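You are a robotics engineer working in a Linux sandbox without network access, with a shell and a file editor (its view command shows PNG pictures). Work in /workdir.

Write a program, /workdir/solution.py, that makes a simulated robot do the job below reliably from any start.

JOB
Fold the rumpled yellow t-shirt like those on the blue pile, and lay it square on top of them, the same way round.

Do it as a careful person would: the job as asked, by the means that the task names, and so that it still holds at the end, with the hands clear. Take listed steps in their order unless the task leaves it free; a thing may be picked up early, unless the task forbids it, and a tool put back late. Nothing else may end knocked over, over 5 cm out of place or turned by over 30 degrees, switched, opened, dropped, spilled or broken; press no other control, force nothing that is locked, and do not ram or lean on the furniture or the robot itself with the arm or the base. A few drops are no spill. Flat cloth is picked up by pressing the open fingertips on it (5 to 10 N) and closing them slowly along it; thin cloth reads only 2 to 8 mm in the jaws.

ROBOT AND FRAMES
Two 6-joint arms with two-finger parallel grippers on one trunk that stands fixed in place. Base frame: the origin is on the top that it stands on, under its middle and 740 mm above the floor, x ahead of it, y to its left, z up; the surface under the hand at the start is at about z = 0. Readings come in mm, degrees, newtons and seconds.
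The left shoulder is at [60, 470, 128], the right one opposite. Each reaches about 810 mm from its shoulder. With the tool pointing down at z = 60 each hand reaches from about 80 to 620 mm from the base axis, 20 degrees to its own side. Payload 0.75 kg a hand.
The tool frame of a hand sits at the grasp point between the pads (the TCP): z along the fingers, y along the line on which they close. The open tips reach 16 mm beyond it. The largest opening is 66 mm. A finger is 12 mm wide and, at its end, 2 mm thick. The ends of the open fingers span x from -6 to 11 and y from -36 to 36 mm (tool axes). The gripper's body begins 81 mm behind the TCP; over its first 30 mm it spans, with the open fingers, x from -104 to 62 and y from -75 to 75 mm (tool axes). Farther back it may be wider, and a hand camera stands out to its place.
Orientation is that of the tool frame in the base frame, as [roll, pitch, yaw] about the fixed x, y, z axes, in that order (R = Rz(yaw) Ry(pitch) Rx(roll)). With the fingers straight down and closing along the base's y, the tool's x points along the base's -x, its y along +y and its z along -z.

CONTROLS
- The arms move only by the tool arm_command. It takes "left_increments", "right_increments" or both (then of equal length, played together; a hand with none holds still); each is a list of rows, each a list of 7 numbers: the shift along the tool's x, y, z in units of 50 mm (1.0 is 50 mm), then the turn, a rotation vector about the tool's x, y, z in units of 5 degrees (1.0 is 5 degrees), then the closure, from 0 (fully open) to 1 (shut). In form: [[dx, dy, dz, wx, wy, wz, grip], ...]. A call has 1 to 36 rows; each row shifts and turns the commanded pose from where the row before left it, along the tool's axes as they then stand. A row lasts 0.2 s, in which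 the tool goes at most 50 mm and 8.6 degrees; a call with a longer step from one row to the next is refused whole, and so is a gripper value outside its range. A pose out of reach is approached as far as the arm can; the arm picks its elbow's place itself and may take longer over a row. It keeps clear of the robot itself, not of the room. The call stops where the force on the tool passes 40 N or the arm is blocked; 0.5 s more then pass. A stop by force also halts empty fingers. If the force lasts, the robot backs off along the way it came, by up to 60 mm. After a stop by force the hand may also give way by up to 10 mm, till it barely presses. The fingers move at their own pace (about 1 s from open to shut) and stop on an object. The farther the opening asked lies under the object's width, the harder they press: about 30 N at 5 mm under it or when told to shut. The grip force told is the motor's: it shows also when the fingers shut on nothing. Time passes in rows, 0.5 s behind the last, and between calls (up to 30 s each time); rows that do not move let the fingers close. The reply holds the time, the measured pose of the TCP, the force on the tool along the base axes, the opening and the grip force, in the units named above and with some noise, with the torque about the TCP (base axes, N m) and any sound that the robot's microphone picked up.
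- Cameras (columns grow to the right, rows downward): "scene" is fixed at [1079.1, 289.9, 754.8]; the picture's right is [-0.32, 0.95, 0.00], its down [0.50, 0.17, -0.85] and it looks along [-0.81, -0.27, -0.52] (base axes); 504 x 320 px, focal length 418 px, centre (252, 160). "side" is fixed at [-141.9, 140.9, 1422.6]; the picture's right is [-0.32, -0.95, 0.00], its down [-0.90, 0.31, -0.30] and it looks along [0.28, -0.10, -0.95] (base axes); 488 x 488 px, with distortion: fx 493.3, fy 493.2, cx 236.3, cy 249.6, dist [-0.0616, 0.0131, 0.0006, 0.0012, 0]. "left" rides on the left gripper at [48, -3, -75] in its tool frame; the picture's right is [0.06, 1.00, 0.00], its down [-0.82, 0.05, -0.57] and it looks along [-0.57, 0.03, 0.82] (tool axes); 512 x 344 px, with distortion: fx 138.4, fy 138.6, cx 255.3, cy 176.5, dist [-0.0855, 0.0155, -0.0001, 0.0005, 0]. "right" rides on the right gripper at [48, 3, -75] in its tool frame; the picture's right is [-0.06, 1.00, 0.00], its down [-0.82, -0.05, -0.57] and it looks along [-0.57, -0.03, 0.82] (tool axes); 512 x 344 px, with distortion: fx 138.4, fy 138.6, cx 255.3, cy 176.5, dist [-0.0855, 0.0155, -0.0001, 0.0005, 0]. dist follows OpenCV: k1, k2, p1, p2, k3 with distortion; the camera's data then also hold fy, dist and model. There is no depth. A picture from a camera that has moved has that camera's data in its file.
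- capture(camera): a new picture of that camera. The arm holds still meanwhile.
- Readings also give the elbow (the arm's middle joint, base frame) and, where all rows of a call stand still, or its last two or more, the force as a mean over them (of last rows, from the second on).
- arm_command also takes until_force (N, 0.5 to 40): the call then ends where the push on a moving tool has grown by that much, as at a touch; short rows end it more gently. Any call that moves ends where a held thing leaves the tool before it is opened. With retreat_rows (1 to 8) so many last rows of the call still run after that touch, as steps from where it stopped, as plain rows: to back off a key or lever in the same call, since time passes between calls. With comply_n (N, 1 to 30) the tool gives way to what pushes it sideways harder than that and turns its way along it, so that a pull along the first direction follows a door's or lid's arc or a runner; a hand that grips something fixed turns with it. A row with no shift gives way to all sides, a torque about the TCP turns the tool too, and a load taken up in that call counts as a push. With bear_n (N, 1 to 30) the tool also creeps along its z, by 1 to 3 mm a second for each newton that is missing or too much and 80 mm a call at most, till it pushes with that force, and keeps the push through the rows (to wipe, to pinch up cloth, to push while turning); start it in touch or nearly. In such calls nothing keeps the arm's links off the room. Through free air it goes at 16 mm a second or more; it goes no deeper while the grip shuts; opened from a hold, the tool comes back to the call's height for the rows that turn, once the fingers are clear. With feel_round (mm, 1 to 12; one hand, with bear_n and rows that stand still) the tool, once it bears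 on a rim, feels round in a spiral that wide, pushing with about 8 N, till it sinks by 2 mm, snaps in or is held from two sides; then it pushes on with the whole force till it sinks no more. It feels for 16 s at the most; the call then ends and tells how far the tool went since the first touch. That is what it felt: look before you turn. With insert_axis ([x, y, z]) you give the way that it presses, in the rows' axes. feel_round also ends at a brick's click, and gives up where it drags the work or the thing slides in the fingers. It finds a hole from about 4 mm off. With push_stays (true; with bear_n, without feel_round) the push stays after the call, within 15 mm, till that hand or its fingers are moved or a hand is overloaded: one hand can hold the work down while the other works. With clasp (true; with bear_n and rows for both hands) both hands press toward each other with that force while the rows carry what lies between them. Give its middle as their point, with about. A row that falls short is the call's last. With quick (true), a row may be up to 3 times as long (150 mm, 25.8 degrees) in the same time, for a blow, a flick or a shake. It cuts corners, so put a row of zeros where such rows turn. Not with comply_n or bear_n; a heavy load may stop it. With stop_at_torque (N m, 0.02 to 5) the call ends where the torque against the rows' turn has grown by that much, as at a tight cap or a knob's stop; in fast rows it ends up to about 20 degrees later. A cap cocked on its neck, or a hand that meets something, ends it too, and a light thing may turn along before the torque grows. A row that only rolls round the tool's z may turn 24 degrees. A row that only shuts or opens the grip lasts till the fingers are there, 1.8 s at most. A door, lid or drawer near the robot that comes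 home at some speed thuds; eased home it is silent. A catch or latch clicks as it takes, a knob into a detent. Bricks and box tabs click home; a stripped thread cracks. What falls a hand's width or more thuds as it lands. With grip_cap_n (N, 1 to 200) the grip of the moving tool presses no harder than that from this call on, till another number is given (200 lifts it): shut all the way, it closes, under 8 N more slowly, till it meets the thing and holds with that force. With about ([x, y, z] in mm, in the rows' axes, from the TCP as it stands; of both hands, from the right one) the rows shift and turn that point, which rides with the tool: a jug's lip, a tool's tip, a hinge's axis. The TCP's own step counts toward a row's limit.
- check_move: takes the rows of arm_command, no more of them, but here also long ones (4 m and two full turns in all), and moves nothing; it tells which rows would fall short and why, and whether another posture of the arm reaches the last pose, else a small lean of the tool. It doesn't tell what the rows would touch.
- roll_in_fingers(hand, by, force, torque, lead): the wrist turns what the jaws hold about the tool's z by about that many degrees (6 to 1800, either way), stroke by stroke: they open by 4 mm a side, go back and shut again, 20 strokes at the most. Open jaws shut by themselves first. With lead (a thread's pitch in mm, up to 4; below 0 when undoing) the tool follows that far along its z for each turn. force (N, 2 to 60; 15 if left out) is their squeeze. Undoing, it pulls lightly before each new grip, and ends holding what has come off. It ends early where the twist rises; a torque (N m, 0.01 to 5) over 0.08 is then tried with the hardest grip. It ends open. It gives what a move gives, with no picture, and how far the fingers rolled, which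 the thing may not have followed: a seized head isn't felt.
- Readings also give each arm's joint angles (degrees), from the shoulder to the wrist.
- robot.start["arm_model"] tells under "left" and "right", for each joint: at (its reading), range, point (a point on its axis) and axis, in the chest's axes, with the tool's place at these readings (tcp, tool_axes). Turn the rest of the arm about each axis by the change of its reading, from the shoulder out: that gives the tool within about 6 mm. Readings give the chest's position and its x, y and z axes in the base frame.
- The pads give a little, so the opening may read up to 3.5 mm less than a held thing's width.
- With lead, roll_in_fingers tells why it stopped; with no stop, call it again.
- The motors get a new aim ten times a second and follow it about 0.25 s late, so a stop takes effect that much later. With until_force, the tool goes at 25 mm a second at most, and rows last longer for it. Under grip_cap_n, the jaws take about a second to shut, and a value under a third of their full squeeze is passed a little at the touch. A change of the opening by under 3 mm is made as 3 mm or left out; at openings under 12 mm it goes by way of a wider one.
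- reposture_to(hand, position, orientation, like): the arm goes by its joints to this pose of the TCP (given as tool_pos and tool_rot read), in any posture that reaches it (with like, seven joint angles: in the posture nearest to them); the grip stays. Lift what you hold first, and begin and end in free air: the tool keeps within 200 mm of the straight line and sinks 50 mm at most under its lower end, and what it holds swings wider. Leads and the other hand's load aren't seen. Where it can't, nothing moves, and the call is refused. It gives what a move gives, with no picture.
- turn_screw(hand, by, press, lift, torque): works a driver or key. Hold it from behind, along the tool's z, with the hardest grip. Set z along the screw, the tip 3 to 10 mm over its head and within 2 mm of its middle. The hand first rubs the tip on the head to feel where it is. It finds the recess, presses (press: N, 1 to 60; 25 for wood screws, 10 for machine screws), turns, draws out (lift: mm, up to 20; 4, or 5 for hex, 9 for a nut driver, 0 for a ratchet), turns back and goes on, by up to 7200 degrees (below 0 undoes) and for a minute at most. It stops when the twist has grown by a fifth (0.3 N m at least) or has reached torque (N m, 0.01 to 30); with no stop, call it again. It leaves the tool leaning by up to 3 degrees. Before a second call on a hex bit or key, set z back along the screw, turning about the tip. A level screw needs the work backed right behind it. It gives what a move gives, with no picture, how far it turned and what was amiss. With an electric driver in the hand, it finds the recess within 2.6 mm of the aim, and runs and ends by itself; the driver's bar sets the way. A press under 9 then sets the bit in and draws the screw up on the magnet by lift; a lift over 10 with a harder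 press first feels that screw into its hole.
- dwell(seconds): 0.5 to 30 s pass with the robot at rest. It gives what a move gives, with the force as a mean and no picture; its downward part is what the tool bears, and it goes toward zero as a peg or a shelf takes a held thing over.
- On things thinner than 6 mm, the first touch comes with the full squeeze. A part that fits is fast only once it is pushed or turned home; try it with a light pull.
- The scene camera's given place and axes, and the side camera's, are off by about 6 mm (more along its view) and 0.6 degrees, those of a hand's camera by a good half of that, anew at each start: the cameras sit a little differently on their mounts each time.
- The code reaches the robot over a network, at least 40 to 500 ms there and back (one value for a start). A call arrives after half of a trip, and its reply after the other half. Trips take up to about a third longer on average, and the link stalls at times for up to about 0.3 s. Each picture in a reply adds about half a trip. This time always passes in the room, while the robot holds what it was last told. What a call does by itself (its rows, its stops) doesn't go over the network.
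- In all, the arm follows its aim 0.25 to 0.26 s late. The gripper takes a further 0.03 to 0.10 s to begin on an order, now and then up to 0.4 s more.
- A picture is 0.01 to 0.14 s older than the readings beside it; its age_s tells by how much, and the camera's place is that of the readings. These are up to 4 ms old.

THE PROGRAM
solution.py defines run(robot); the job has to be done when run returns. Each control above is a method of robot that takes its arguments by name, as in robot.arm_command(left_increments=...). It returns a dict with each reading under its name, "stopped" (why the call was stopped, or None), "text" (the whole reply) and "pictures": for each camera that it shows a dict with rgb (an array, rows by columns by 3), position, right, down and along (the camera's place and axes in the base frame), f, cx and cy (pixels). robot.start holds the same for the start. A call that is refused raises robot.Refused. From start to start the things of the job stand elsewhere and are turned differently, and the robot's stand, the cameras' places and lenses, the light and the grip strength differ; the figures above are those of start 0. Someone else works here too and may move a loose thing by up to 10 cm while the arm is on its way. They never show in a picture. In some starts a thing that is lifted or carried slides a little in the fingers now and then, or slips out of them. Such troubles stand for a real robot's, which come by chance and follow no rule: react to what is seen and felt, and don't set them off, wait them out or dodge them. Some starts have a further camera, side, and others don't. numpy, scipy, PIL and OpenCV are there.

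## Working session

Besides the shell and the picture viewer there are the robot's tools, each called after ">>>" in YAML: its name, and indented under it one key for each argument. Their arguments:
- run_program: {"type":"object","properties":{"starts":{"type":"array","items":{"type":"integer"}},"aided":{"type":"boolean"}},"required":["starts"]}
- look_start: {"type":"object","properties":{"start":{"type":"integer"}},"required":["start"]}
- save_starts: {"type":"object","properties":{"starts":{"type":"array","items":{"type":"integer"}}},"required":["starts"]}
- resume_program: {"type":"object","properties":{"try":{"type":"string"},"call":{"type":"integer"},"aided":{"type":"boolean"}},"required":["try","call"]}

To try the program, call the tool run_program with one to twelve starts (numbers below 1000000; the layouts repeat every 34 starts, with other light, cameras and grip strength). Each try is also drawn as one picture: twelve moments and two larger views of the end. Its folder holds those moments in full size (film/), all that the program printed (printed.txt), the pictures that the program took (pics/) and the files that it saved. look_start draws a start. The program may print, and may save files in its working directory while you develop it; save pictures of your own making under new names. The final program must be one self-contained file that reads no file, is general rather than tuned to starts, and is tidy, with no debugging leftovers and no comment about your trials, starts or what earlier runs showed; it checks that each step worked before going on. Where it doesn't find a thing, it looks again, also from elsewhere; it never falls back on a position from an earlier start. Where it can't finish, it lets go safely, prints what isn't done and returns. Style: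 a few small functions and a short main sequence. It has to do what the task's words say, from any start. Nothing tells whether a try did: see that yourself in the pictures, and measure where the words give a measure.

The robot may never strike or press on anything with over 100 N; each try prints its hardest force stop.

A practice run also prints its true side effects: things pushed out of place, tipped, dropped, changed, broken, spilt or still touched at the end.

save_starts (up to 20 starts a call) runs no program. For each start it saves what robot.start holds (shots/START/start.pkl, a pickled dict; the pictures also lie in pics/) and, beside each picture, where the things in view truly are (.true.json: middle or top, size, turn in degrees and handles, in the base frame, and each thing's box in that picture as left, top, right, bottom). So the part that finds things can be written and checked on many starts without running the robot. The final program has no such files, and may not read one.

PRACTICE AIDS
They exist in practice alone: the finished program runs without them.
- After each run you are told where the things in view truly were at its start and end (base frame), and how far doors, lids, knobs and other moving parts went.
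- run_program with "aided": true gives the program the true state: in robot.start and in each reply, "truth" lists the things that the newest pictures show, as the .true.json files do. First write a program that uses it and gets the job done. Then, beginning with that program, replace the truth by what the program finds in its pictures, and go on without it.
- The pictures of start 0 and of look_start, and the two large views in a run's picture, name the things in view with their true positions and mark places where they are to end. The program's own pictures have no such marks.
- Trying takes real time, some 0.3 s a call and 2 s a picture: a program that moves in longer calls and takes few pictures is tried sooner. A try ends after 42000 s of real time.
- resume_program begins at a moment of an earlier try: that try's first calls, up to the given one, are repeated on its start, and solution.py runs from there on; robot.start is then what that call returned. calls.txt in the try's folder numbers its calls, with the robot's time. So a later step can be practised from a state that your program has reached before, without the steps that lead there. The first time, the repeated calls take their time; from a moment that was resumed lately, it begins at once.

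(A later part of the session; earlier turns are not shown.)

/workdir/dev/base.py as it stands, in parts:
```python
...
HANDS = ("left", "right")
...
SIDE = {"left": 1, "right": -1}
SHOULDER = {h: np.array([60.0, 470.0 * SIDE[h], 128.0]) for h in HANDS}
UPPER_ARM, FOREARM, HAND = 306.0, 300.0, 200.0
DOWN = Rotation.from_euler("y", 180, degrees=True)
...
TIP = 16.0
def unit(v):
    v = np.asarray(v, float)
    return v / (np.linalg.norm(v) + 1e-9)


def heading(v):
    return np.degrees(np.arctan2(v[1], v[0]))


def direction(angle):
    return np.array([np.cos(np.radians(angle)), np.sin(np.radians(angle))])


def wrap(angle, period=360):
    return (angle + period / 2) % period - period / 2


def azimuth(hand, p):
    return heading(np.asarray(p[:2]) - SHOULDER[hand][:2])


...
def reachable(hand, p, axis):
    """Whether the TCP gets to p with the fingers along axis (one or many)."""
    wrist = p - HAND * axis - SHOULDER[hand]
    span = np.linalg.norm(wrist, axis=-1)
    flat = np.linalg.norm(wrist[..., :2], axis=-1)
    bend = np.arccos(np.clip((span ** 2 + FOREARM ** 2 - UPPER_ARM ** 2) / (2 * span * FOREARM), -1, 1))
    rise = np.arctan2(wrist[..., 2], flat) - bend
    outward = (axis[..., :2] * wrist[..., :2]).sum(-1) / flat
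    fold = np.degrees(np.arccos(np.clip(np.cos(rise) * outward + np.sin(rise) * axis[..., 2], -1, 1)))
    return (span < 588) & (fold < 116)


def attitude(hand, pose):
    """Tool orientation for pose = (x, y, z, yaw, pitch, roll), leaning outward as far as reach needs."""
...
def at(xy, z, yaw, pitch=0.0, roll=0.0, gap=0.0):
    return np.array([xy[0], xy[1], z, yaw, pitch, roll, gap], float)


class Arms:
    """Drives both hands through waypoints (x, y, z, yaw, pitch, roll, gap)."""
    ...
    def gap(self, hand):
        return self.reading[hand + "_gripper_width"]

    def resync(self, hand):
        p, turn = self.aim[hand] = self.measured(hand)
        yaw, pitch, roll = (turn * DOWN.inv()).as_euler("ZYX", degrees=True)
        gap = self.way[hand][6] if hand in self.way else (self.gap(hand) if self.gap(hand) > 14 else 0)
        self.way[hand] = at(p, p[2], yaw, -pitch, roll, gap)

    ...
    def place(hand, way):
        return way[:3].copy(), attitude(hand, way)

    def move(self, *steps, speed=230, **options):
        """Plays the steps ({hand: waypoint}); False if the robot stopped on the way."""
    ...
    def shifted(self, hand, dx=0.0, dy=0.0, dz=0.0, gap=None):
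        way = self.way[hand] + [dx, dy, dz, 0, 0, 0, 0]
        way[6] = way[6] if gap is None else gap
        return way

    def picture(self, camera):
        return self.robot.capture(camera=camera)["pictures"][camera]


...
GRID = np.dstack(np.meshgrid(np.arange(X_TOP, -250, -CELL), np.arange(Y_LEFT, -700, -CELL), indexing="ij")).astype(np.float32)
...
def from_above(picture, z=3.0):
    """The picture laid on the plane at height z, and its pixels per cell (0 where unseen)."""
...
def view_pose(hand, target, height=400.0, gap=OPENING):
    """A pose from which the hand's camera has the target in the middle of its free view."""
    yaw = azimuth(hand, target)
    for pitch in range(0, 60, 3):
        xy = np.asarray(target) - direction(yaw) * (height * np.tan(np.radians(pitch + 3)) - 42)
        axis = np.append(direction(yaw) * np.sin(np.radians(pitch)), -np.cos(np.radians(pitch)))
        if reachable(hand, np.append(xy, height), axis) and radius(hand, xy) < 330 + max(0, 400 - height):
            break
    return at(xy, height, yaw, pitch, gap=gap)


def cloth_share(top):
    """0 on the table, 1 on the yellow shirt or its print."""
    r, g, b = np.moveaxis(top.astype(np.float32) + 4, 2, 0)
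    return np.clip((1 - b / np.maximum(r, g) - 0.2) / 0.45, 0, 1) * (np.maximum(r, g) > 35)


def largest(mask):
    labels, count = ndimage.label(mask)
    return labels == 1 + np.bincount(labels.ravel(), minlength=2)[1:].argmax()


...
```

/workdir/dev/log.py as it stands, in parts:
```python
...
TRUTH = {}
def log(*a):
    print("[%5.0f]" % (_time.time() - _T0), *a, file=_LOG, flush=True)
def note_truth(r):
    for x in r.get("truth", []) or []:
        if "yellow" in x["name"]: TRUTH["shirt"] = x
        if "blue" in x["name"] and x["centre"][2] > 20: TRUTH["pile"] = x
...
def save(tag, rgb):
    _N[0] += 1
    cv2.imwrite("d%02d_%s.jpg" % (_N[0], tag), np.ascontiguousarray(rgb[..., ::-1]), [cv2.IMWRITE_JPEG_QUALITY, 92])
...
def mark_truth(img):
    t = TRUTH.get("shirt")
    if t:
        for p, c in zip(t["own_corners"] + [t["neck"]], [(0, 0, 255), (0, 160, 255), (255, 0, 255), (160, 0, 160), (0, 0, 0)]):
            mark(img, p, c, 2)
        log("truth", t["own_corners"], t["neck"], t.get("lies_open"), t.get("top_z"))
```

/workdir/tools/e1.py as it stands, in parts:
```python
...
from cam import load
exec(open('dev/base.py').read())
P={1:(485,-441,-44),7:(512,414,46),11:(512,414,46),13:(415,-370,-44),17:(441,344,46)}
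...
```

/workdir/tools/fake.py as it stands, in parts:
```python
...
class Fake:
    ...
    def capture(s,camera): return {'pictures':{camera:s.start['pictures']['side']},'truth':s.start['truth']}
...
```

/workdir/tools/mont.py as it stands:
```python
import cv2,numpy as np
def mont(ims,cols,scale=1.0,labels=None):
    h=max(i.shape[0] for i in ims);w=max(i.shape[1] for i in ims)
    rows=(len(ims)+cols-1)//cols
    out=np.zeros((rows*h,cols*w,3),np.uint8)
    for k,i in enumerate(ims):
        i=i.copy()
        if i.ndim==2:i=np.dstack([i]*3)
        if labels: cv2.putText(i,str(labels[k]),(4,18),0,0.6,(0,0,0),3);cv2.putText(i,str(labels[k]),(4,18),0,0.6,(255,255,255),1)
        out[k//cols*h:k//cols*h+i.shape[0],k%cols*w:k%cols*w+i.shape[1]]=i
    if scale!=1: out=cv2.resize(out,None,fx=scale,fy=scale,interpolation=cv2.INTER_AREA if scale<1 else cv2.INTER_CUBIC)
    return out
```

View /workdir/start0/pics/000_side.png

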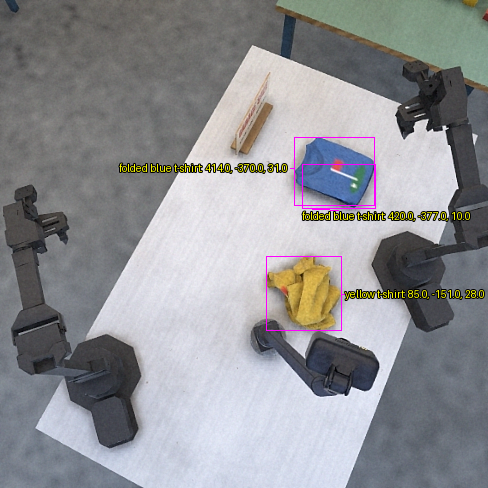

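```bash
cd /workdir; ls runs/016_start119 runs/016_start119/film | head -60; cat runs/016_start119/log.txt | tail -12 | cut -c1-900; cat tools/dm.py tools/rm.py tools/fake.py; cat shots/0/pics/000_side.true.json | head -80
```

```text
runs/016_start119:
calls.txt
d01_strip.jpg
d02_hem.jpg
d03_packet.jpg
d04_packet.jpg
d05_spine.jpg
d06_low.jpg
d07_semi.jpg
d08_hang.jpg
d09_hang.jpg
d10_hang.jpg
d11_end.jpg
d12_end.jpg
film
film.png
log.txt
pics
printed.txt
solution.py

runs/016_start119/film:
00_96s.png
01_107s.png
02_113s.png
03_126s.png
04_137s.png
05_144s.png
06_154s.png
07_154s.png
08_159s.png
09_165s.png
10_175s.png
11_180s.png
[  232] spine 7.4
[  255] t=156.3 | l [260, -10, 98] e[-3, 5, -22] w6.8 F[2, -1, -4]  
[  275] t=158.7 | l [260, -37, 202] e[0, -2, 2] w6.7 F[-3, 9, -3]  
[  291] t=161.0 | l [262, -44, 287] e[2, -9, -13] w6.7 F[0, 1, -4]  
[  315] t=164.2 | l [351, 126, 328] e[1, -4, 8] w6.3 F[0, -1, -2]  
[  323] truth [[375.0, 113.0, 168.0], [378.0, 108.0, 149.0], [346.0, 119.0, 213.0], [367.0, 135.0, 223.0]] [342.0, 153.0, 134.0] 0.1 351.0
[  345] t=168.5 | l [337, 450, 332] e[4, 2, 12] w6.3 F[5, -1, 3]  
[  375] t=172.6 | l [495, 290, 81] e[-11, 8, 1] w6.5 F[-7, 3, 0]  
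[  389] t=174.5 | l [514, 277, 212] e[1, 3, 2] w49.7 F[-9, 5, -4]  
[  393] t=179.1 | l [150, -53, 288] e[0, -3, -12] w40.7 F[0, -6, 2]  
[  394] truth [[424.0, 379.0, 50.0], [420.0, 384.0, 43.0], [426.0, 357.0, 73.0], [466.0, 371.0, 76.0]] [389.0, 422.0, 77.0] 0.26 92.0
[  394] {'name': 'yellow t-shirt', 'centre': [464.0, 333.0, 60.0], 'corners': [[422.0, 473.0, 58.0], [340.0, 363.0, 44.0], [464.0, 209.0, 60.0], [585.0, 341.0, 64.0]], 'top_z': 92.0, 'own_corners': [[424.0, 379.0, 50.0], [420.0, 384.0, 43.0], [426.0, 357.0, 73.0], [466.0, 371.0, 76.0]], 'lies_open': 0.26, 'neck': [389.0, 422.0, 77.0]} 02:51:53
import sys,glob,cv2,numpy as np
sys.path.insert(0,'/workdir/tools')
from mont import mont
# dm.py run starts pattern cols scale
run=sys.argv[1];starts=sys.argv[2].split(',');pat=sys.argv[3];cols=int(sys.argv[4]);sc=float(sys.argv[5])
if starts==['all']: starts=sorted([d.split('start')[1] for d in glob.glob(f'/workdir/runs/{run}_start*')],key=int)
S=[];L=[]
for s in starts:
    fs=sorted(sum([glob.glob(f'/workdir/runs/{run}_start{s}/d*{p}*.jpg') for p in pat.split(',')],[]))
    for f in fs:
        im=cv2.imread(f)
        if im.shape[:2]==(525,700): im=im[60:430,110:590]
        S.append(im);L.append(s+' '+f.split('/')[-1][1:-4])
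cv2.imwrite('/workdir/view/a.png',mont(S,cols,sc,L))
import cv2,numpy as np,glob,sys
sys.path.insert(0,'/workdir/tools')
from mont import mont
d=glob.glob(f'/workdir/runs/{sys.argv[1]}*')[0]
fs=sorted(glob.glob(d+'/d*.jpg'));S=[]
for f in fs:
    im=cv2.imread(f)
    if im.shape[:2]==(525,700):
        im=cv2.resize(im[110:350,80:458] if 'end' in f else im[135:375,161:539],(504,320),interpolation=cv2.INTER_CUBIC)
    S.append(im)
cv2.imwrite('/workdir/view/a.png',mont(S,4,0.95,[f.split('/')[-1] for f in fs]))
"""Kinematics-only stand-in for the robot, to catch crashes before a real try."""
import sys,os,pickle,json,numpy as np
from scipy.spatial.transform import Rotation as R
class Fake:
    class Refused(Exception): pass
    def __init__(s,n):
        s.start=pickle.load(open(f'/workdir/shots/{n%34}/start.pkl','rb'))
        s.start['truth']=json.load(open(f'/workdir/shots/{n%34}/pics/000_side.true.json'))['things']
        s.r=dict(s.start)
    def arm_command(s,**k):
        s.r=dict(s.r)
        for h in('left','right'):
            rows=k.get(h+'_increments')
            if not rows: continue
            assert len(rows)<=36
            p=np.array(s.r[h+'_tool_pos']);Q=R.from_euler('xyz',s.r[h+'_tool_rot'],degrees=True)
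            q=3 if k.get('quick') else 1
            for w in rows:
                w=np.array(w);assert np.linalg.norm(w[:3])<=q and np.linalg.norm(w[3:6])*5<=8.6*q and 0<=w[6]<=1
                p=p+Q.apply(w[:3]*50);Q=Q*R.from_rotvec(w[3:6]*5,degrees=True)
            s.r[h+'_tool_pos']=list(p);s.r[h+'_tool_rot']=list(Q.as_euler('xyz',degrees=True));s.r[h+'_gripper_width']=max(3,66*(1-w[6]));n=len(rows)
        s.r['t']+=n*.2+.7;s.r['text']=''
        return s.r
    def capture(s,camera): return {'pictures':{camera:s.start['pictures']['side']},'truth':s.start['truth']}
    def dwell(s,seconds): return s.r
if __name__=='__main__':
    n=int(sys.argv[1]);d=f'/tmp/fake_start{n}';os.system(f'rm -rf {d}');os.makedirs(d);os.chdir(d)
    g={};exec(compile(open('/workdir/solution.py').read(),'/workdir/solution.py','exec'),g);g['run'](Fake(n));print(open('log.txt').read()[-int(sys.argv[2]) if len(sys.argv)>2 else -1500:])
{"time_s": 0.0, "things": [{"name": "yellow t-shirt", "centre": [85.0, -151.0, 28.0], "corners": [[182.0, -70.0, 7.0], [-1.0, -102.0, 38.0], [-26.0, -196.0, 13.0], [177.0, -216.0, 11.0]], "top_z": 73.0, "own_corners": [[40.0, -199.0, 2.0], [131.0, -213.0, 2.0], [169.0, -199.0, 1.0], [-8.0, -152.0, 1.0]], "lies_open": 0.2, "neck": [149.0, -72.0, 2.0], "box": [266, 256, 341, 330]}, {"name": "folded blue t-shirt", "centre": [414.0, -370.0, 31.0], "size": [189.0, 229.0, 21.0], "yaw": -44.0, "tilt": 0, "foot_top_z": [21.0, 42.0], "box": [294, 137, 374, 205]}, {"name": "folded blue t-shirt", "centre": [420.0, -377.0, 10.0], "size": [189.0, 229.0, 21.0], "yaw": -46.0, "tilt": 0, "foot_top_z": [-2.0, 22.0], "box": [302, 164, 375, 208]}]}
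```

```bash
cd /workdir; python3 tools/rm.py 016; python3 -c "
import cv2;print(cv2.imread('view/a.png').shape, cv2.imread('runs/016_start119/film.png').shape)"
```

```text
(912, 1915, 3) (1000, 1280, 3)
```

View /workdir/view/a.png

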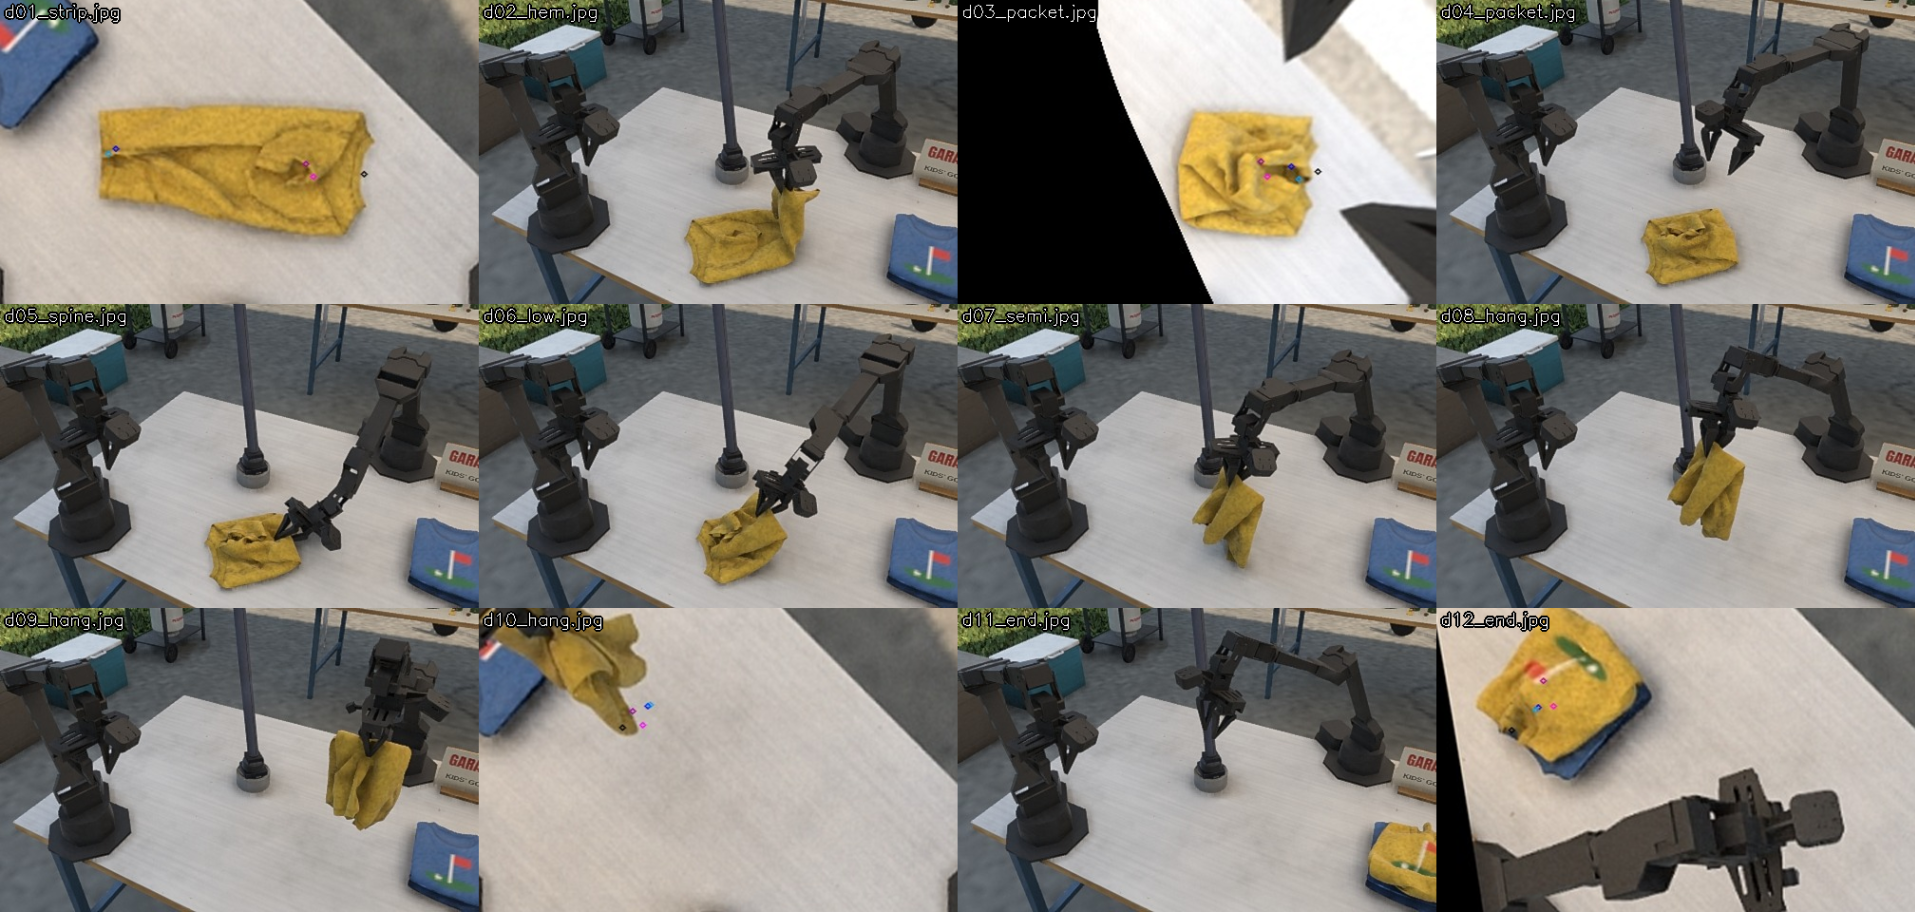

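View /workdir/runs/016_start119/film.png

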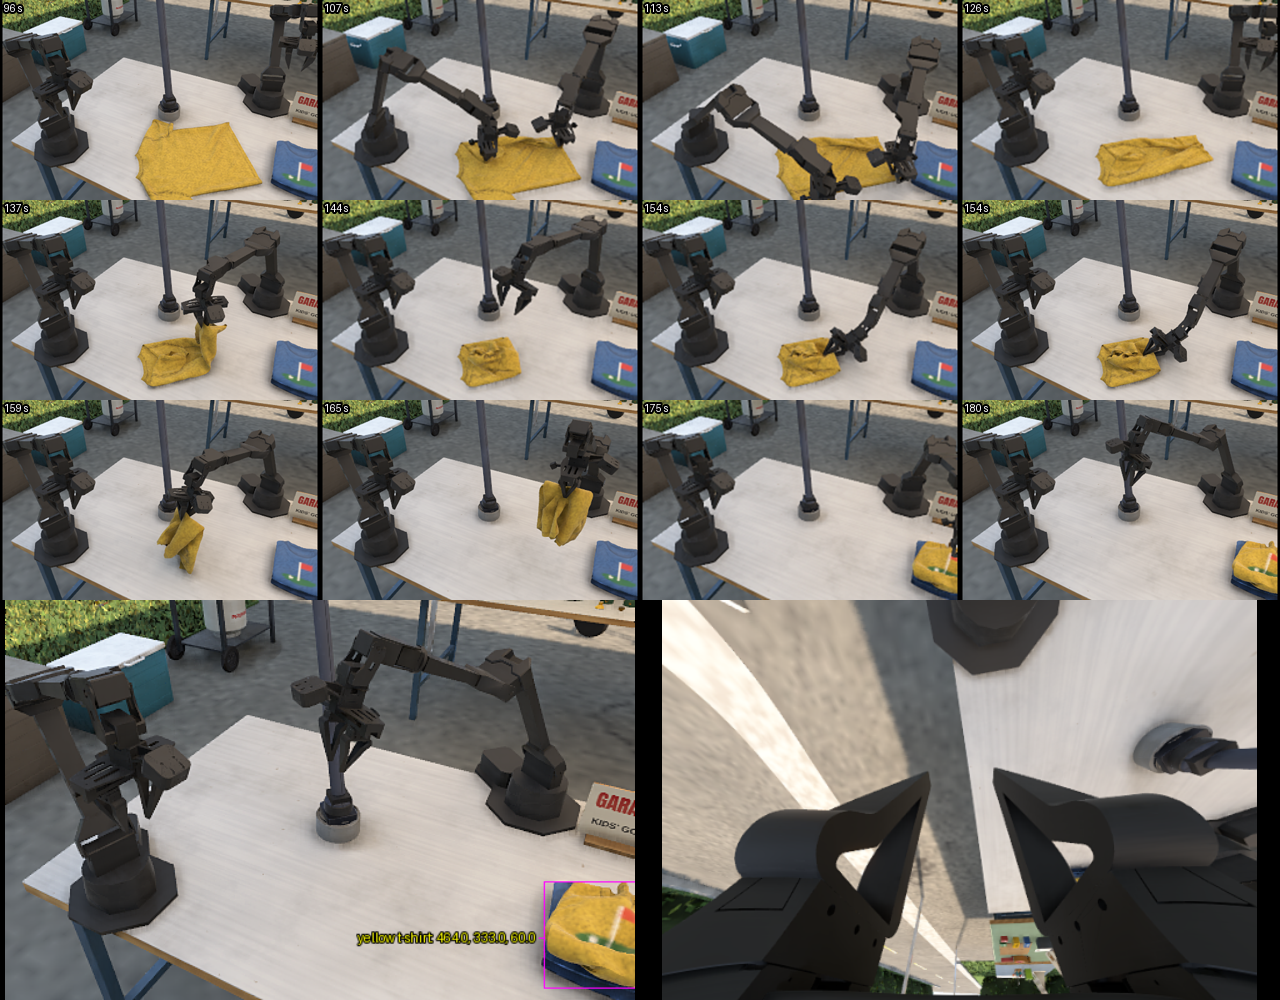

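```bash
cd /workdir; cp dev/base.py dev/base0.py
python3 - <<'E'
s=open('dev/base.py').read()
s=s.replace("UPPER_ARM, FOREARM, HAND = 306.0, 300.0, 200.0","UPPER_ARM, FOREARM, HAND = 306.0, 300.0, 216.0")
s=s.replace("Whether the TCP gets to p","Whether the fingertips get to p")
s=s.replace("""        self.way[hand] = at(p, p[2], yaw, -pitch, roll, gap)""","""        tip = p + turn.apply([0, 0, TIP])
        self.way[hand] = at(tip, tip[2], yaw, -pitch, roll, gap)""")
s=s.replace("""        return way[:3].copy(), attitude(hand, way)""","""        turn = attitude(hand, way)
        return way[:3] - turn.apply([0, 0, TIP]), turn""")
s=s.replace("np.tan(np.radians(pitch + 3)) - 42)","np.tan(np.radians(pitch + 3)) - 42)")
open('dev/base.py','w').write(s)
E
cat > dev/common.py <<'E'

def side(arms, tag, z=3.):
    r = arms.robot.capture(camera="side"); note_truth(r)
    img = from_above(r["pictures"]["side"], z)[0].copy(); mark_truth(img); save(tag, img)

def look(arms, h, tag, z=3.):
    r = arms.robot.capture(camera=h); note_truth(r)
    top, w = from_above(r["pictures"][h], z)
    m = cloth_share(top) > 0.5
    m = ndimage.binary_opening(m & (w > 0) & (np.hypot(GRID[..., 0] - 300, GRID[..., 1] - 100) < 480), iterations=2)
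    m = ndimage.binary_fill_holes(largest(ndimage.binary_closing(m, iterations=3)))
    img = top.copy(); mark_truth(img); save(tag, img)
    return m

def scene(arms, tag):
    save(tag, arms.picture("scene")["rgb"])

def pinch(arms, goals, gap=50, press=7):
    W = {h: (lambda z, g, p=p, yaw=azimuth(h, p) + wrap(yaw + 90 - azimuth(h, p), 180): at(p, z, yaw, gap=g)) for h, (p, yaw) in goals.items()}
    arms.move({h: W[h](95, gap) for h in W}, {h: W[h](45, gap) for h in W})
    arms.move({**{h: W[h](2, gap) for h in W}, "speed": 70})
    arms.move({**{h: W[h](2, gap) for h in W}, "rows": 2}, {**{h: W[h](2, 0) for h in W}, "rows": 1}, bear_n=press)
    log("pinched", {h: arms.gap(h) for h in goals})

def release(arms, hands, gap=40):
    arms.move({h: arms.shifted(h, gap=gap) for h in hands}, {h: arms.shifted(h, dz=40, gap=gap) for h in hands}, {h: arms.shifted(h, dz=130, gap=gap) for h in hands})

def run(robot):
    try: main(robot)
    except Exception: log(_tb.format_exc()); print("crash")

AWAY = {h: at((230, SIDE[h] * 400), 300, -SIDE[h] * 40, gap=40) for h in HANDS}

def side_folds(arms, hem_travel, sleeve_travel, sleeve_du):
    a = unit([250 - 297, -200 - 207]); n = np.array([-a[1], a[0]]); d = heading(a)
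    for s, o in ((-1, np.array([297., 207.])), (1, np.array([286., 208.]))):
        def B(u, v): return o + a * u + n * v
        P = {"left": B(18, s * 149), "right": B(316, s * (234 if s < 0 else 238))}
        Q = {"left": P["left"] - n * s * hem_travel + a * 4, "right": P["right"] - n * s * sleeve_travel + a * sleeve_du}
        pinch(arms, {h: (P[h], d + 90) for h in HANDS}, 36)
        F = {h: (P[h] + Q[h]) / 2 for h in HANDS}
        steps = []
        for ang in (-60, -30, 0, 30, 60, 90):
            k = 1 - 0.10 * abs(np.sin(np.radians(2 * ang)))
            steps.append({h: at(F[h] + (F[h] - P[h]) * k * np.sin(np.radians(ang)), max(16, np.linalg.norm(F[h] - P[h]) * k * 0.85 * np.cos(np.radians(ang))), arms.way[h][3]) for h in HANDS})
        arms.move(*steps, speed=200); release(arms, HANDS, 36)
    arms.move(AWAY); side(arms, "strip")

def strip_frame():
    neck = np.array(TRUTH["shirt"]["neck"][:2]); c = np.array(TRUTH["shirt"]["own_corners"])[:2, :2].mean(0)
    a = unit(neck - c); return neck - a * 406, a, np.array([-a[1], a[0]])
E
cat > dev/exp8.py <<'E'

def main(robot):
    arms = Arms(robot); note_truth(robot.start)
    side_folds(arms, 106, 250, -6)
    arms.move({"left": view_pose("left", (290, 150), 200)}); look(arms, "left", "hemL", 8.); scene(arms, "strip")
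E
cat dev/base.py dev/log.py dev/common.py dev/exp8.py > solution.py; python3 tools/fake.py 119 300
```

```text
, -2.0, 2.0], [278.0, 71.0, 2.0], [284.0, 111.0, 1.0], [158.0, -23.0, 1.0]] [162.0, 154.0, 2.0] 0.2 73.0
[    0] t=25.0 | l [308, 124, 216] e[0, 0, 0] w66.0 F[1, 0, 1]  ['']
[    0] truth [[222.0, -2.0, 2.0], [278.0, 71.0, 2.0], [284.0, 111.0, 1.0], [158.0, -23.0, 1.0]] [162.0, 154.0, 2.0] 0.2 73.0
```

>>> resume_program:
  try: "008_start119"
  call: 39
  aided: true

```text
start 119: the program ran to its end; ended at 127 s after 15 calls; force stops 0; side effects: none; picture: runs/017_start119/film.png
truly, at the start (base frame, mm): yellow t-shirt middle [202.0, 60.0, 28.0], its own corners (two of the hem, then the upper outer ends) [[222.0, -2.0, 2.0], [278.0, 71.0, 2.0], [284.0, 111.0, 1.0], [158.0, -23.0, 1.0]], the middle of its top edge [162.0, 154.0, 2.0], 20% lying open; folded blue t-shirt middle [441.0, 344.0, 31.0], turned 46.0 degrees; folded blue t-shirt middle [448.0, 349.0, 10.0], turned 44.0 degrees; sale sign middle [262.0, 587.0, 71.0], turned 45.0 degrees
truly, at the end (base frame, mm): yellow t-shirt middle [269.0, -6.0, 8.0], its own corners (two of the hem, then the upper outer ends) [[270.0, 205.0, 14.0], [341.0, 202.0, 19.0], [225.0, -104.0, 26.0], [287.0, -98.0, 14.0]], the middle of its top edge [257.0, -199.0, 3.0], 55% lying open; folded blue t-shirt middle [441.0, 344.0, 31.0], turned 46.0 degrees; folded blue t-shirt middle [448.0, 349.0, 10.0], turned 44.0 degrees
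```

```bash
cd /workdir; python3 tools/rm.py 017; cut -c1-200 runs/017_start119/log.txt; tail -5 runs/017_start119/calls.txt | cut -c1-150
```

```text
[    2] t=99.8 | l [148, 207, 64] e[1, 1, 3] w36.7 F[0, -1, 2] | r [28, -81, 60] e[0, -1, -2] w37.4 F[1, 1, 3]  
[    9] t=101.5 | l [146, 206, 18] e[-1, 0, 0] w36.5 F[1, 0, 5] | r [28, -81, 20] e[-1, -1, 2] w37.4 F[0, 0, 7]  
[   31] t=103.6 | l [149, 205, 18] e[2, -1, 0] w2.3 F[0, -1, 8] | r [33, -80, 20] e[4, 0, 2] w2.3 F[2, -1, 9]  
[   31] pinched {'left': 2.3, 'right': 2.3}
[   64] t=106.9 | l [246, 194, 32] e[-6, 4, 0] w2.3 F[-4, 4, 1] | r [271, -106, 36] e[-6, -3, 4] w2.2 F[-2, -2, 1]  
[   82] t=108.7 | l [250, 189, 156] e[-1, -1, -6] w36.4 F[0, 1, -3] | r [278, -102, 147] e[0, 0, -15] w36.2 F[0, 0, -2]  
[   88] t=111.0 | l [436, 168, 68] e[4, -5, 7] w36.4 F[1, -2, 2] | r [485, -130, 68] e[-1, 3, 7] w36.2 F[0, 2, 1]  
[   92] t=112.7 | l [432, 172, 21] e[0, -1, 3] w36.4 F[0, 0, 1] | r [485, -131, 21] e[-1, 2, 3] w36.2 F[1, 1, 3]  
[  130] t=115.4 | l [433, 171, 18] e[1, -2, 0] w2.3 F[-3, 2, 9] | r [486, -130, 19] e[0, 4, 1] w2.9 F[0, 2, 8]  
[  130] pinched {'left': 2.3, 'right': 2.9}
[  173] t=118.7 | l [328, 183, 24] e[2, 2, -8] w2.2 F[6, -4, 0] | r [242, -101, 30] e[3, -2, -2] w2.9 F[1, 1, 3]  
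[  194] t=120.4 | l [325, 183, 155] e[-1, 2, -7] w36.2 F[0, 0, -2] | r [239, -103, 148] e[0, -5, -14] w35.8 F[-1, 0, -4]  
[  196] t=123.0 | l [229, 398, 320] e[-1, -2, 4] w39.2 F[0, 1, -3] | r [232, -394, 320] e[2, 6, 4] w38.9 F[0, 1, -3]  
[  196] truth [[270.0, 205.0, 14.0], [341.0, 202.0, 19.0], [225.0, -104.0, 26.0], [287.0, -98.0, 14.0]] [257.0, -199.0, 3.0] 0.55 33.0
[  198] t=125.9 | l [306, 127, 214] e[-3, 3, -2] w65.9 F[-3, 5, -2]  
[  199] truth [[270.0, 205.0, 14.0], [341.0, 202.0, 19.0], [225.0, -104.0, 26.0], [287.0, -98.0, 14.0]] [257.0, -199.0, 3.0] 0.55 33.0
50 123.0 s arm_command
51 123.4 s capture
52 125.9 s arm_command
53 126.3 s capture
54 127.0 s capture
```

View /workdir/view/a.png

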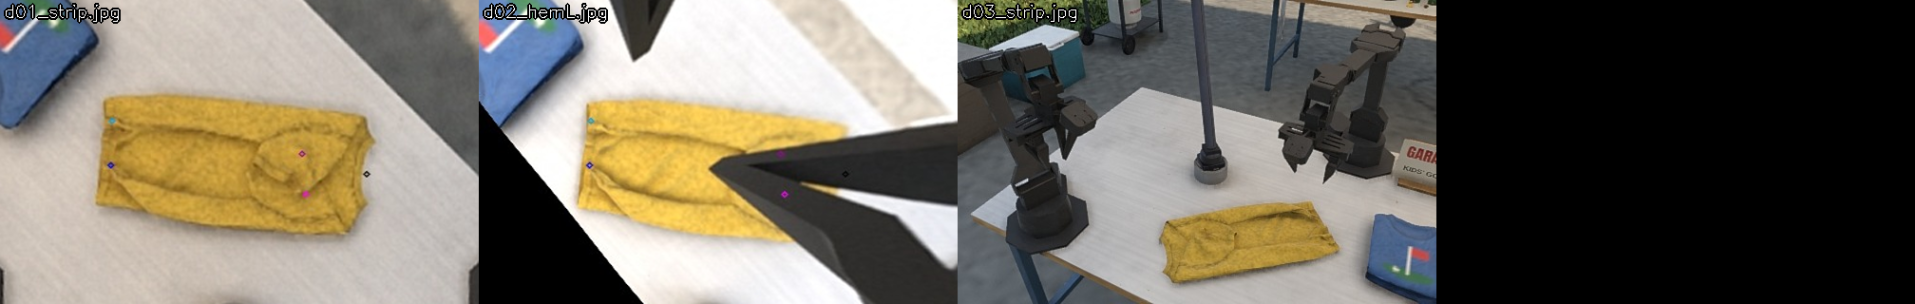

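```bash
cd /workdir
cat > dev/exp9.py <<'E'

def main(robot):
    arms = Arms(robot); note_truth(robot.start)
    o = np.array([287., 216.]); a = unit(np.array([257., -199]) - o); n = np.array([-a[1], a[0]]); d = heading(a)
    def B(u, v): return o + a * u + n * v
    V = {"left": 76., "right": -76.}
    pinch(arms, {"left": (B(16, V["left"]), d + 90), "right": (B(16, V["right"]), azimuth("right", B(16, -76)) + 90)}, 40)
    yaw = {h: arms.way[h][3] for h in HANDS}
    scene(arms, "pinch")
    def W(u, z, roll=15): return {h: at(B(u, V[h]), z, yaw[h], roll=(-roll if h == "right" else 0)) for h in HANDS}
    arms.move(W(40, 60, 5), W(110, 140), W(190, 170), speed=200); scene(arms, "top")
    arms.move(W(270, 145), W(340, 85), W(372, 35), speed=200); scene(arms, "down")
    release(arms, HANDS, 36)
    arms.move(AWAY); side(arms, "packet", 15.); scene(arms, "packet")
E
cat dev/base.py dev/log.py dev/common.py dev/exp9.py > solution.py; python3 tools/fake.py 119 100
```

```text
0, 2.0], [278.0, 71.0, 2.0], [284.0, 111.0, 1.0], [158.0, -23.0, 1.0]] [162.0, 154.0, 2.0] 0.2 73.0
```

>>> resume_program:
  try: "017_start119"
  call: 54
  aided: true

```text
start 119: the program ran to its end; ended at 150 s after 12 calls; force stops 0; side effects: none; picture: runs/018_start119/film.png
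truly, at the start (base frame, mm): yellow t-shirt middle [202.0, 60.0, 28.0], its own corners (two of the hem, then the upper outer ends) [[222.0, -2.0, 2.0], [278.0, 71.0, 2.0], [284.0, 111.0, 1.0], [158.0, -23.0, 1.0]], the middle of its top edge [162.0, 154.0, 2.0], 20% lying open; folded blue t-shirt middle [441.0, 344.0, 31.0], turned 46.0 degrees; folded blue t-shirt middle [448.0, 349.0, 10.0], turned 44.0 degrees; sale sign middle [262.0, 587.0, 71.0], turned 45.0 degrees
truly, at the end (base frame, mm): yellow t-shirt middle [261.0, -95.0, 13.0], its own corners (two of the hem, then the upper outer ends) [[230.0, -183.0, 26.0], [312.0, -147.0, 34.0], [224.0, -108.0, 21.0], [288.0, -99.0, 13.0]], the middle of its top edge [257.0, -200.0, 3.0], 28% lying open; sale sign middle [262.0, 587.0, 71.0], turned 45.0 degrees; folded blue t-shirt middle [441.0, 344.0, 31.0], turned 46.0 degrees; folded blue t-shirt middle [448.0, 349.0, 10.0], turned 44.0 degrees
```

```bash
cd /workdir; python3 tools/rm.py 018; cut -c1-200 runs/018_start119/log.txt; tail -3 runs/018_start119/calls.txt | cut -c1-150
```

```text
[  132] t=131.4 | l [365, 188, 66] e[3, -6, 6] w39.8 F[1, -1, 2] | r [211, 195, 54] e[3, -2, -5] w38.9 F[-2, -11, 1]  
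[  136] t=133.1 | l [361, 191, 22] e[-1, -3, 4] w39.8 F[0, -1, 4] | r [211, 197, 22] e[3, -1, 6] w38.9 F[-2, -8, 3]  
[  155] t=135.7 | l [362, 191, 20] e[1, -3, 2] w4.1 F[-2, 0, 9] | r [216, 205, 21] e[8, 7, 5] w2.2 F[-2, -11, 7]  
[  155] pinched {'left': 4.1, 'right': 2.2}
[  179] t=139.0 | l [349, 24, 180] e[0, 3, -6] w4.0 F[-7, 11, -4] | r [190, 41, 165] e[-3, 8, -20] w2.0 F[1, 10, 1]  
[  204] t=142.1 | l [332, -149, 45] e[0, 4, -3] w4.0 F[-6, 12, 0] | r [181, -147, 54] e[1, 2, 3] w2.0 F[0, 5, -1]  
[  220] t=144.7 | l [333, -151, 160] e[1, 0, -18] w36.0 F[3, -6, -2] | r [182, -150, 177] e[1, -2, -3] w36.0 F[0, 0, -4]  
[  223] t=148.6 | l [227, 399, 327] e[-3, -1, 11] w39.1 F[2, -1, 4] | r [228, -399, 320] e[-2, 1, 4] w39.1 F[-1, 0, -3]  
[  223] truth [[230.0, -183.0, 26.0], [312.0, -147.0, 34.0], [224.0, -108.0, 21.0], [288.0, -99.0, 13.0]] [257.0, -200.0, 3.0] 0.28 48.0
64 148.6 s arm_command
65 148.9 s capture
66 149.6 s capture
```

View /workdir/view/a.png

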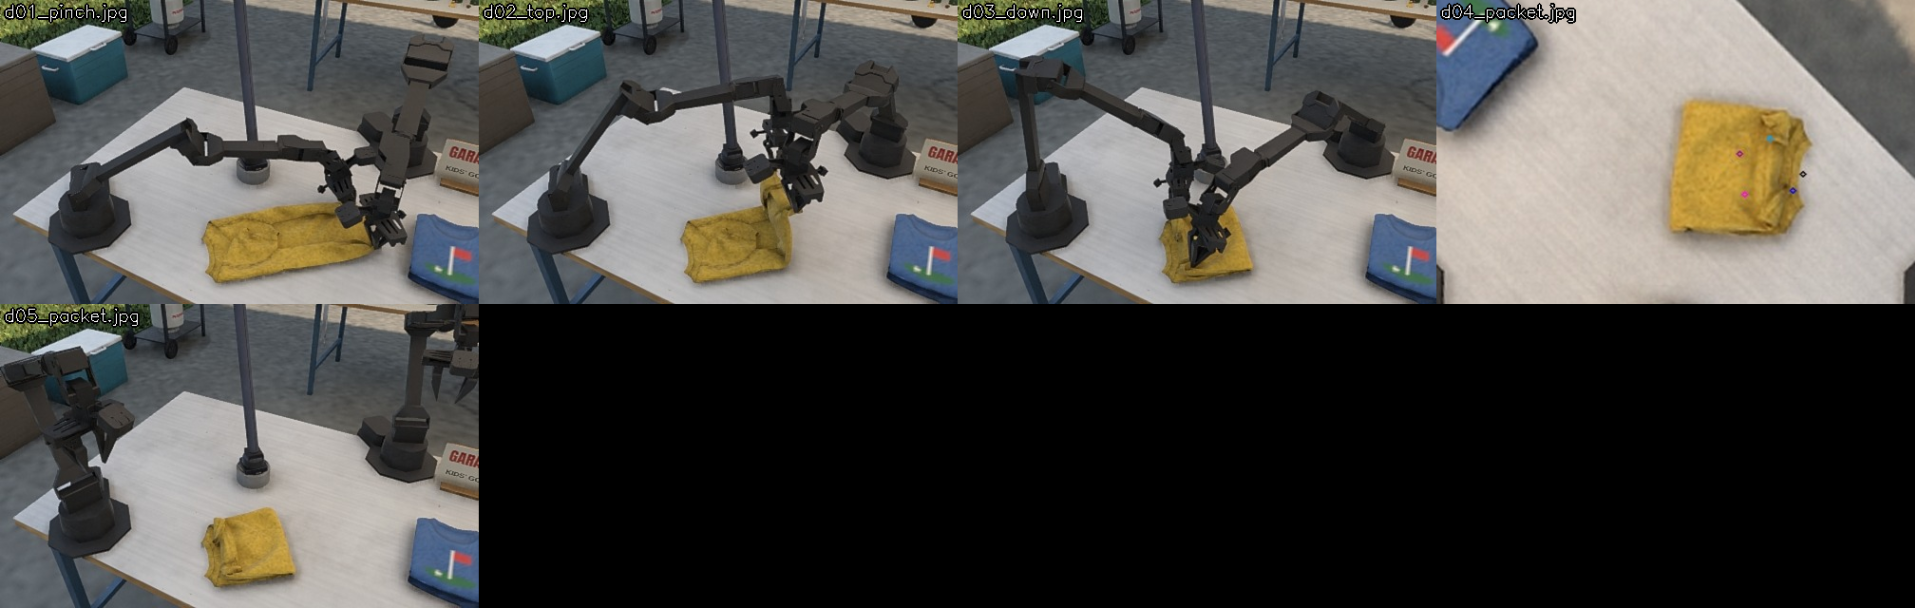

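```bash
cd /workdir
cat > tools/zoom.py <<'E'
import cv2,sys,numpy as np
# zoom.py out scale file:x0,y0,x1,y1 ...
S=[]
for a in sys.argv[2:]:
    f,b=a.split(':');x0,y0,x1,y1=map(int,b.split(','));im=cv2.imread(f)[y0:y1,x0:x1]
    k=float(sys.argv[1])/im.shape[0];S.append(cv2.resize(im,None,fx=k,fy=k,interpolation=cv2.INTER_CUBIC)[:int(sys.argv[1])-1])
cv2.imwrite('/workdir/view/a.png',np.hstack(S))
E
python3 tools/zoom.py 450 runs/018_start119/d04_packet.jpg:320,190,480,350 runs/018_start119/d05_packet.jpg:190,200,340,310
```

```text
(no output)
```

View /workdir/view/a.png

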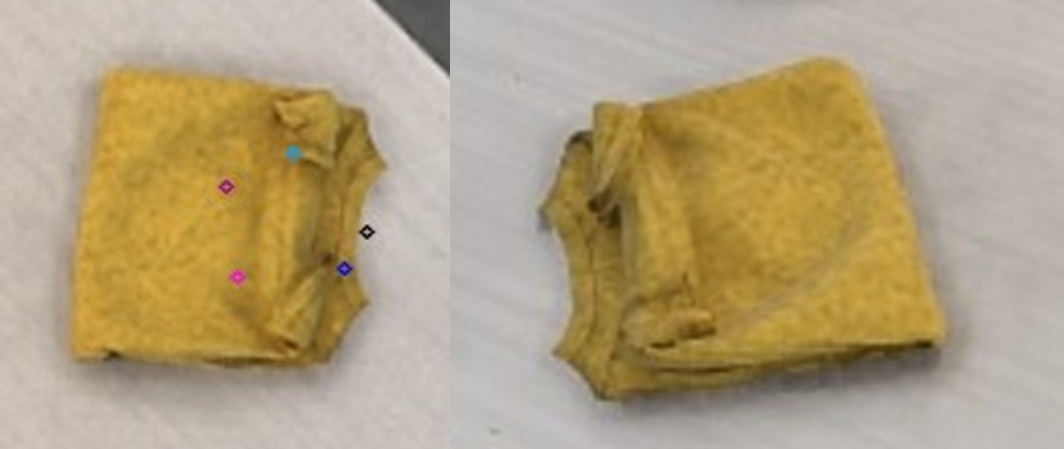

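```bash
cd /workdir; cat >> dev/common.py <<'E'

def scoop(arms, h, edge, a, tilt, depth, gap=66):
    yaw = azimuth(h, edge) + wrap(heading(a) + 90 - azimuth(h, edge), 180); roll = -tilt * np.sign(direction(yaw - 90) @ a)
    def low(uu, z, g):
        t = np.radians(tilt); half = g / 2 + 2
        return at(edge + a * (uu + half * np.cos(t)), z + half * np.sin(t), yaw, roll=roll, gap=g)
    arms.move({h: low(-20, 70, gap)}, {h: low(-20, 35, gap)}); arms.move({h: low(-20, -3, gap), "speed": 80})
    arms.move({h: low(depth - 18, -3, gap), "speed": 50}, {h: low(depth, -1, 0), "rows": 6}, {"rows": 2})
    log("spine", arms.gap(h)); return yaw, roll
E
cat > dev/exp10.py <<'E'

def main(robot):
    arms = Arms(robot); note_truth(robot.start)
    pile, cdir = np.array([441., 344]), direction(136)
    h = "left"; a = unit([-21., -205]); n = np.array([-a[1], a[0]])
    arms.move({h: at((262, 30), 170, heading(a) + 90, gap=66)}); m = look(arms, h, "packet", 12.)
    pts = GRID[m]; u, v = pts @ a, pts @ n
    u0 = np.percentile(u, 1); near = u < u0 + 60; v0 = (np.percentile(v[near], 2) + np.percentile(v[near], 98)) / 2
    edge = a * u0 + n * v0; log("edge", edge)
    yaw, roll = scoop(arms, h, edge, a, 50, 35); scene(arms, "spine")
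    p = arms.way[h][:2].copy(); turn = wrap(heading(cdir) - heading(-a))
    arms.move({h: at(p + a * 15, 100, yaw, roll=roll * 0.7)}, {h: at(p + a * 70, 190, yaw, roll=roll * 0.3)}, speed=150); scene(arms, "semi")
    arms.move({h: at(p + a * 70, 280, yaw)}, speed=150); scene(arms, "hang")
    arms.move({h: at((350, 130), 300, yaw + turn)}, speed=150); scene(arms, "hang")
    arms.move({h: at(pile + cdir * 130, 300, yaw + turn)}, speed=150); save("cam", arms.picture(h)["rgb"])
    arms.move({h: at(pile + cdir * 130, 245, yaw + turn)}, {h: at(pile + cdir * 50, 200, yaw + turn)}, speed=130); scene(arms, "land")
    arms.move({h: at(pile - cdir * 25, 140, yaw + turn)}, {h: at(pile - cdir * 78, 66, yaw + turn)}, speed=130); scene(arms, "land")
    arms.move({h: arms.shifted(h, gap=50)}, {h: arms.shifted(h, *(-cdir * 10), 30, gap=50)}, {h: arms.shifted(h, *(-cdir * 10), 130, gap=50)})
    arms.move({h: view_pose(h, pile, 230)}); look(arms, h, "endL", 60.)
    arms.move({h: at((150, -50), 300, -80, gap=40)}); scene(arms, "end"); side(arms, "end", 60.)
    log(TRUTH["shirt"])
E
cat dev/base.py dev/log.py dev/common.py dev/exp10.py > solution.py; python3 tools/fake.py 119 100
```

```text
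, [158.0, -23.0, 1.0]], 'lies_open': 0.2, 'neck': [162.0, 154.0, 2.0], 'box': [121, 209, 218, 285]}
```

>>> resume_program:
  try: "018_start119"
  call: 66
  aided: true

```text
start 119: the program ran to its end; ended at 190 s after 24 calls; force stops 0; side effects: none; picture: runs/019_start119/film.png
truly, at the start (base frame, mm): yellow t-shirt middle [202.0, 60.0, 28.0], its own corners (two of the hem, then the upper outer ends) [[222.0, -2.0, 2.0], [278.0, 71.0, 2.0], [284.0, 111.0, 1.0], [158.0, -23.0, 1.0]], the middle of its top edge [162.0, 154.0, 2.0], 20% lying open; folded blue t-shirt middle [441.0, 344.0, 31.0], turned 46.0 degrees; folded blue t-shirt middle [448.0, 349.0, 10.0], turned 44.0 degrees; sale sign middle [262.0, 587.0, 71.0], turned 45.0 degrees
truly, at the end (base frame, mm): yellow t-shirt middle [445.0, 338.0, 62.0], its own corners (two of the hem, then the upper outer ends) [[313.0, 359.0, 35.0], [456.0, 476.0, 22.0], [428.0, 319.0, 46.0], [483.0, 362.0, 53.0]], the middle of its top edge [405.0, 398.0, 43.0], 24% lying open
```

```bash
cd /workdir; sed -i 's/^    S.append(im)/    S.append(cv2.resize(im,(504,320)))/' tools/rm.py; python3 tools/rm.py 019; cut -c1-330 runs/019_start119/log.txt
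```

```text
[   87] t=152.5 | l [264, 34, 182] e[2, 4, -4] w65.9 F[-3, 7, -3]  
[   88] truth [[230.0, -183.0, 26.0], [312.0, -147.0, 34.0], [224.0, -108.0, 21.0], [288.0, -99.0, 13.0]] [257.0, -200.0, 3.0] 0.28 48.0
[   88] edge [263.03789855  -2.58241888]
[   89] t=155.7 | l [263, 5, 75] e[-1, -2, 3] w65.9 F[1, -1, 2]  
[   90] t=157.2 | l [264, 4, 38] e[0, -3, 4] w65.5 F[-2, 3, 8]  
[  107] t=160.5 | l [266, -26, 16] e[5, 1, 5] w6.5 F[-1, 3, 9]  
[  107] spine 6.5
[  134] t=163.5 | l [252, -99, 192] e[0, 3, -12] w5.0 F[-4, 11, -4]  
[  153] t=166.0 | l [249, -105, 274] e[-1, -5, -20] w5.0 F[3, -9, 2]  
[  175] t=169.3 | l [354, 128, 318] e[4, -2, 3] w4.9 F[6, -8, 6]  
[  202] t=173.0 | l [346, 435, 328] e[-1, 1, 12] w4.9 F[5, -1, 3]  
[  224] t=176.1 | l [397, 382, 217] e[-8, 3, 1] w4.9 F[-5, 2, -2]  
[  248] t=179.2 | l [494, 292, 83] e[-3, 3, 1] w4.9 F[-7, 3, 0]  
[  269] t=181.7 | l [504, 284, 206] e[0, 1, -6] w50.6 F[-2, 2, -4]  
[  272] t=184.3 | l [475, 328, 245] e[6, -7, -1] w64.4 F[7, -3, 3]  
[  273] truth [[313.0, 359.0, 35.0], [456.0, 476.0, 22.0], [428.0, 319.0, 46.0], [483.0, 362.0, 53.0]] [405.0, 398.0, 43.0] 0.24 119.0
[  275] t=188.3 | l [149, -42, 316] e[0, 2, 1] w40.0 F[1, -6, 5]  
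[  276] truth [[313.0, 359.0, 35.0], [456.0, 476.0, 22.0], [428.0, 319.0, 46.0], [483.0, 362.0, 53.0]] [405.0, 398.0, 43.0] 0.24 119.0
[  276] {'name': 'yellow t-shirt', 'centre': [445.0, 338.0, 62.0], 'corners': [[308.0, 352.0, 41.0], [434.0, 227.0, 57.0], [518.0, 309.0, 56.0], [468.0, 489.0, 37.0]], 'top_z': 119.0, 'own_corners': [[313.0, 359.0, 35.0], [456.0, 476.0, 22.0], [428.0, 319.0, 46.0], [483.0, 362.0, 53.0]], 'lies_open': 0.24, 'neck': [405.0, 398.0,
```

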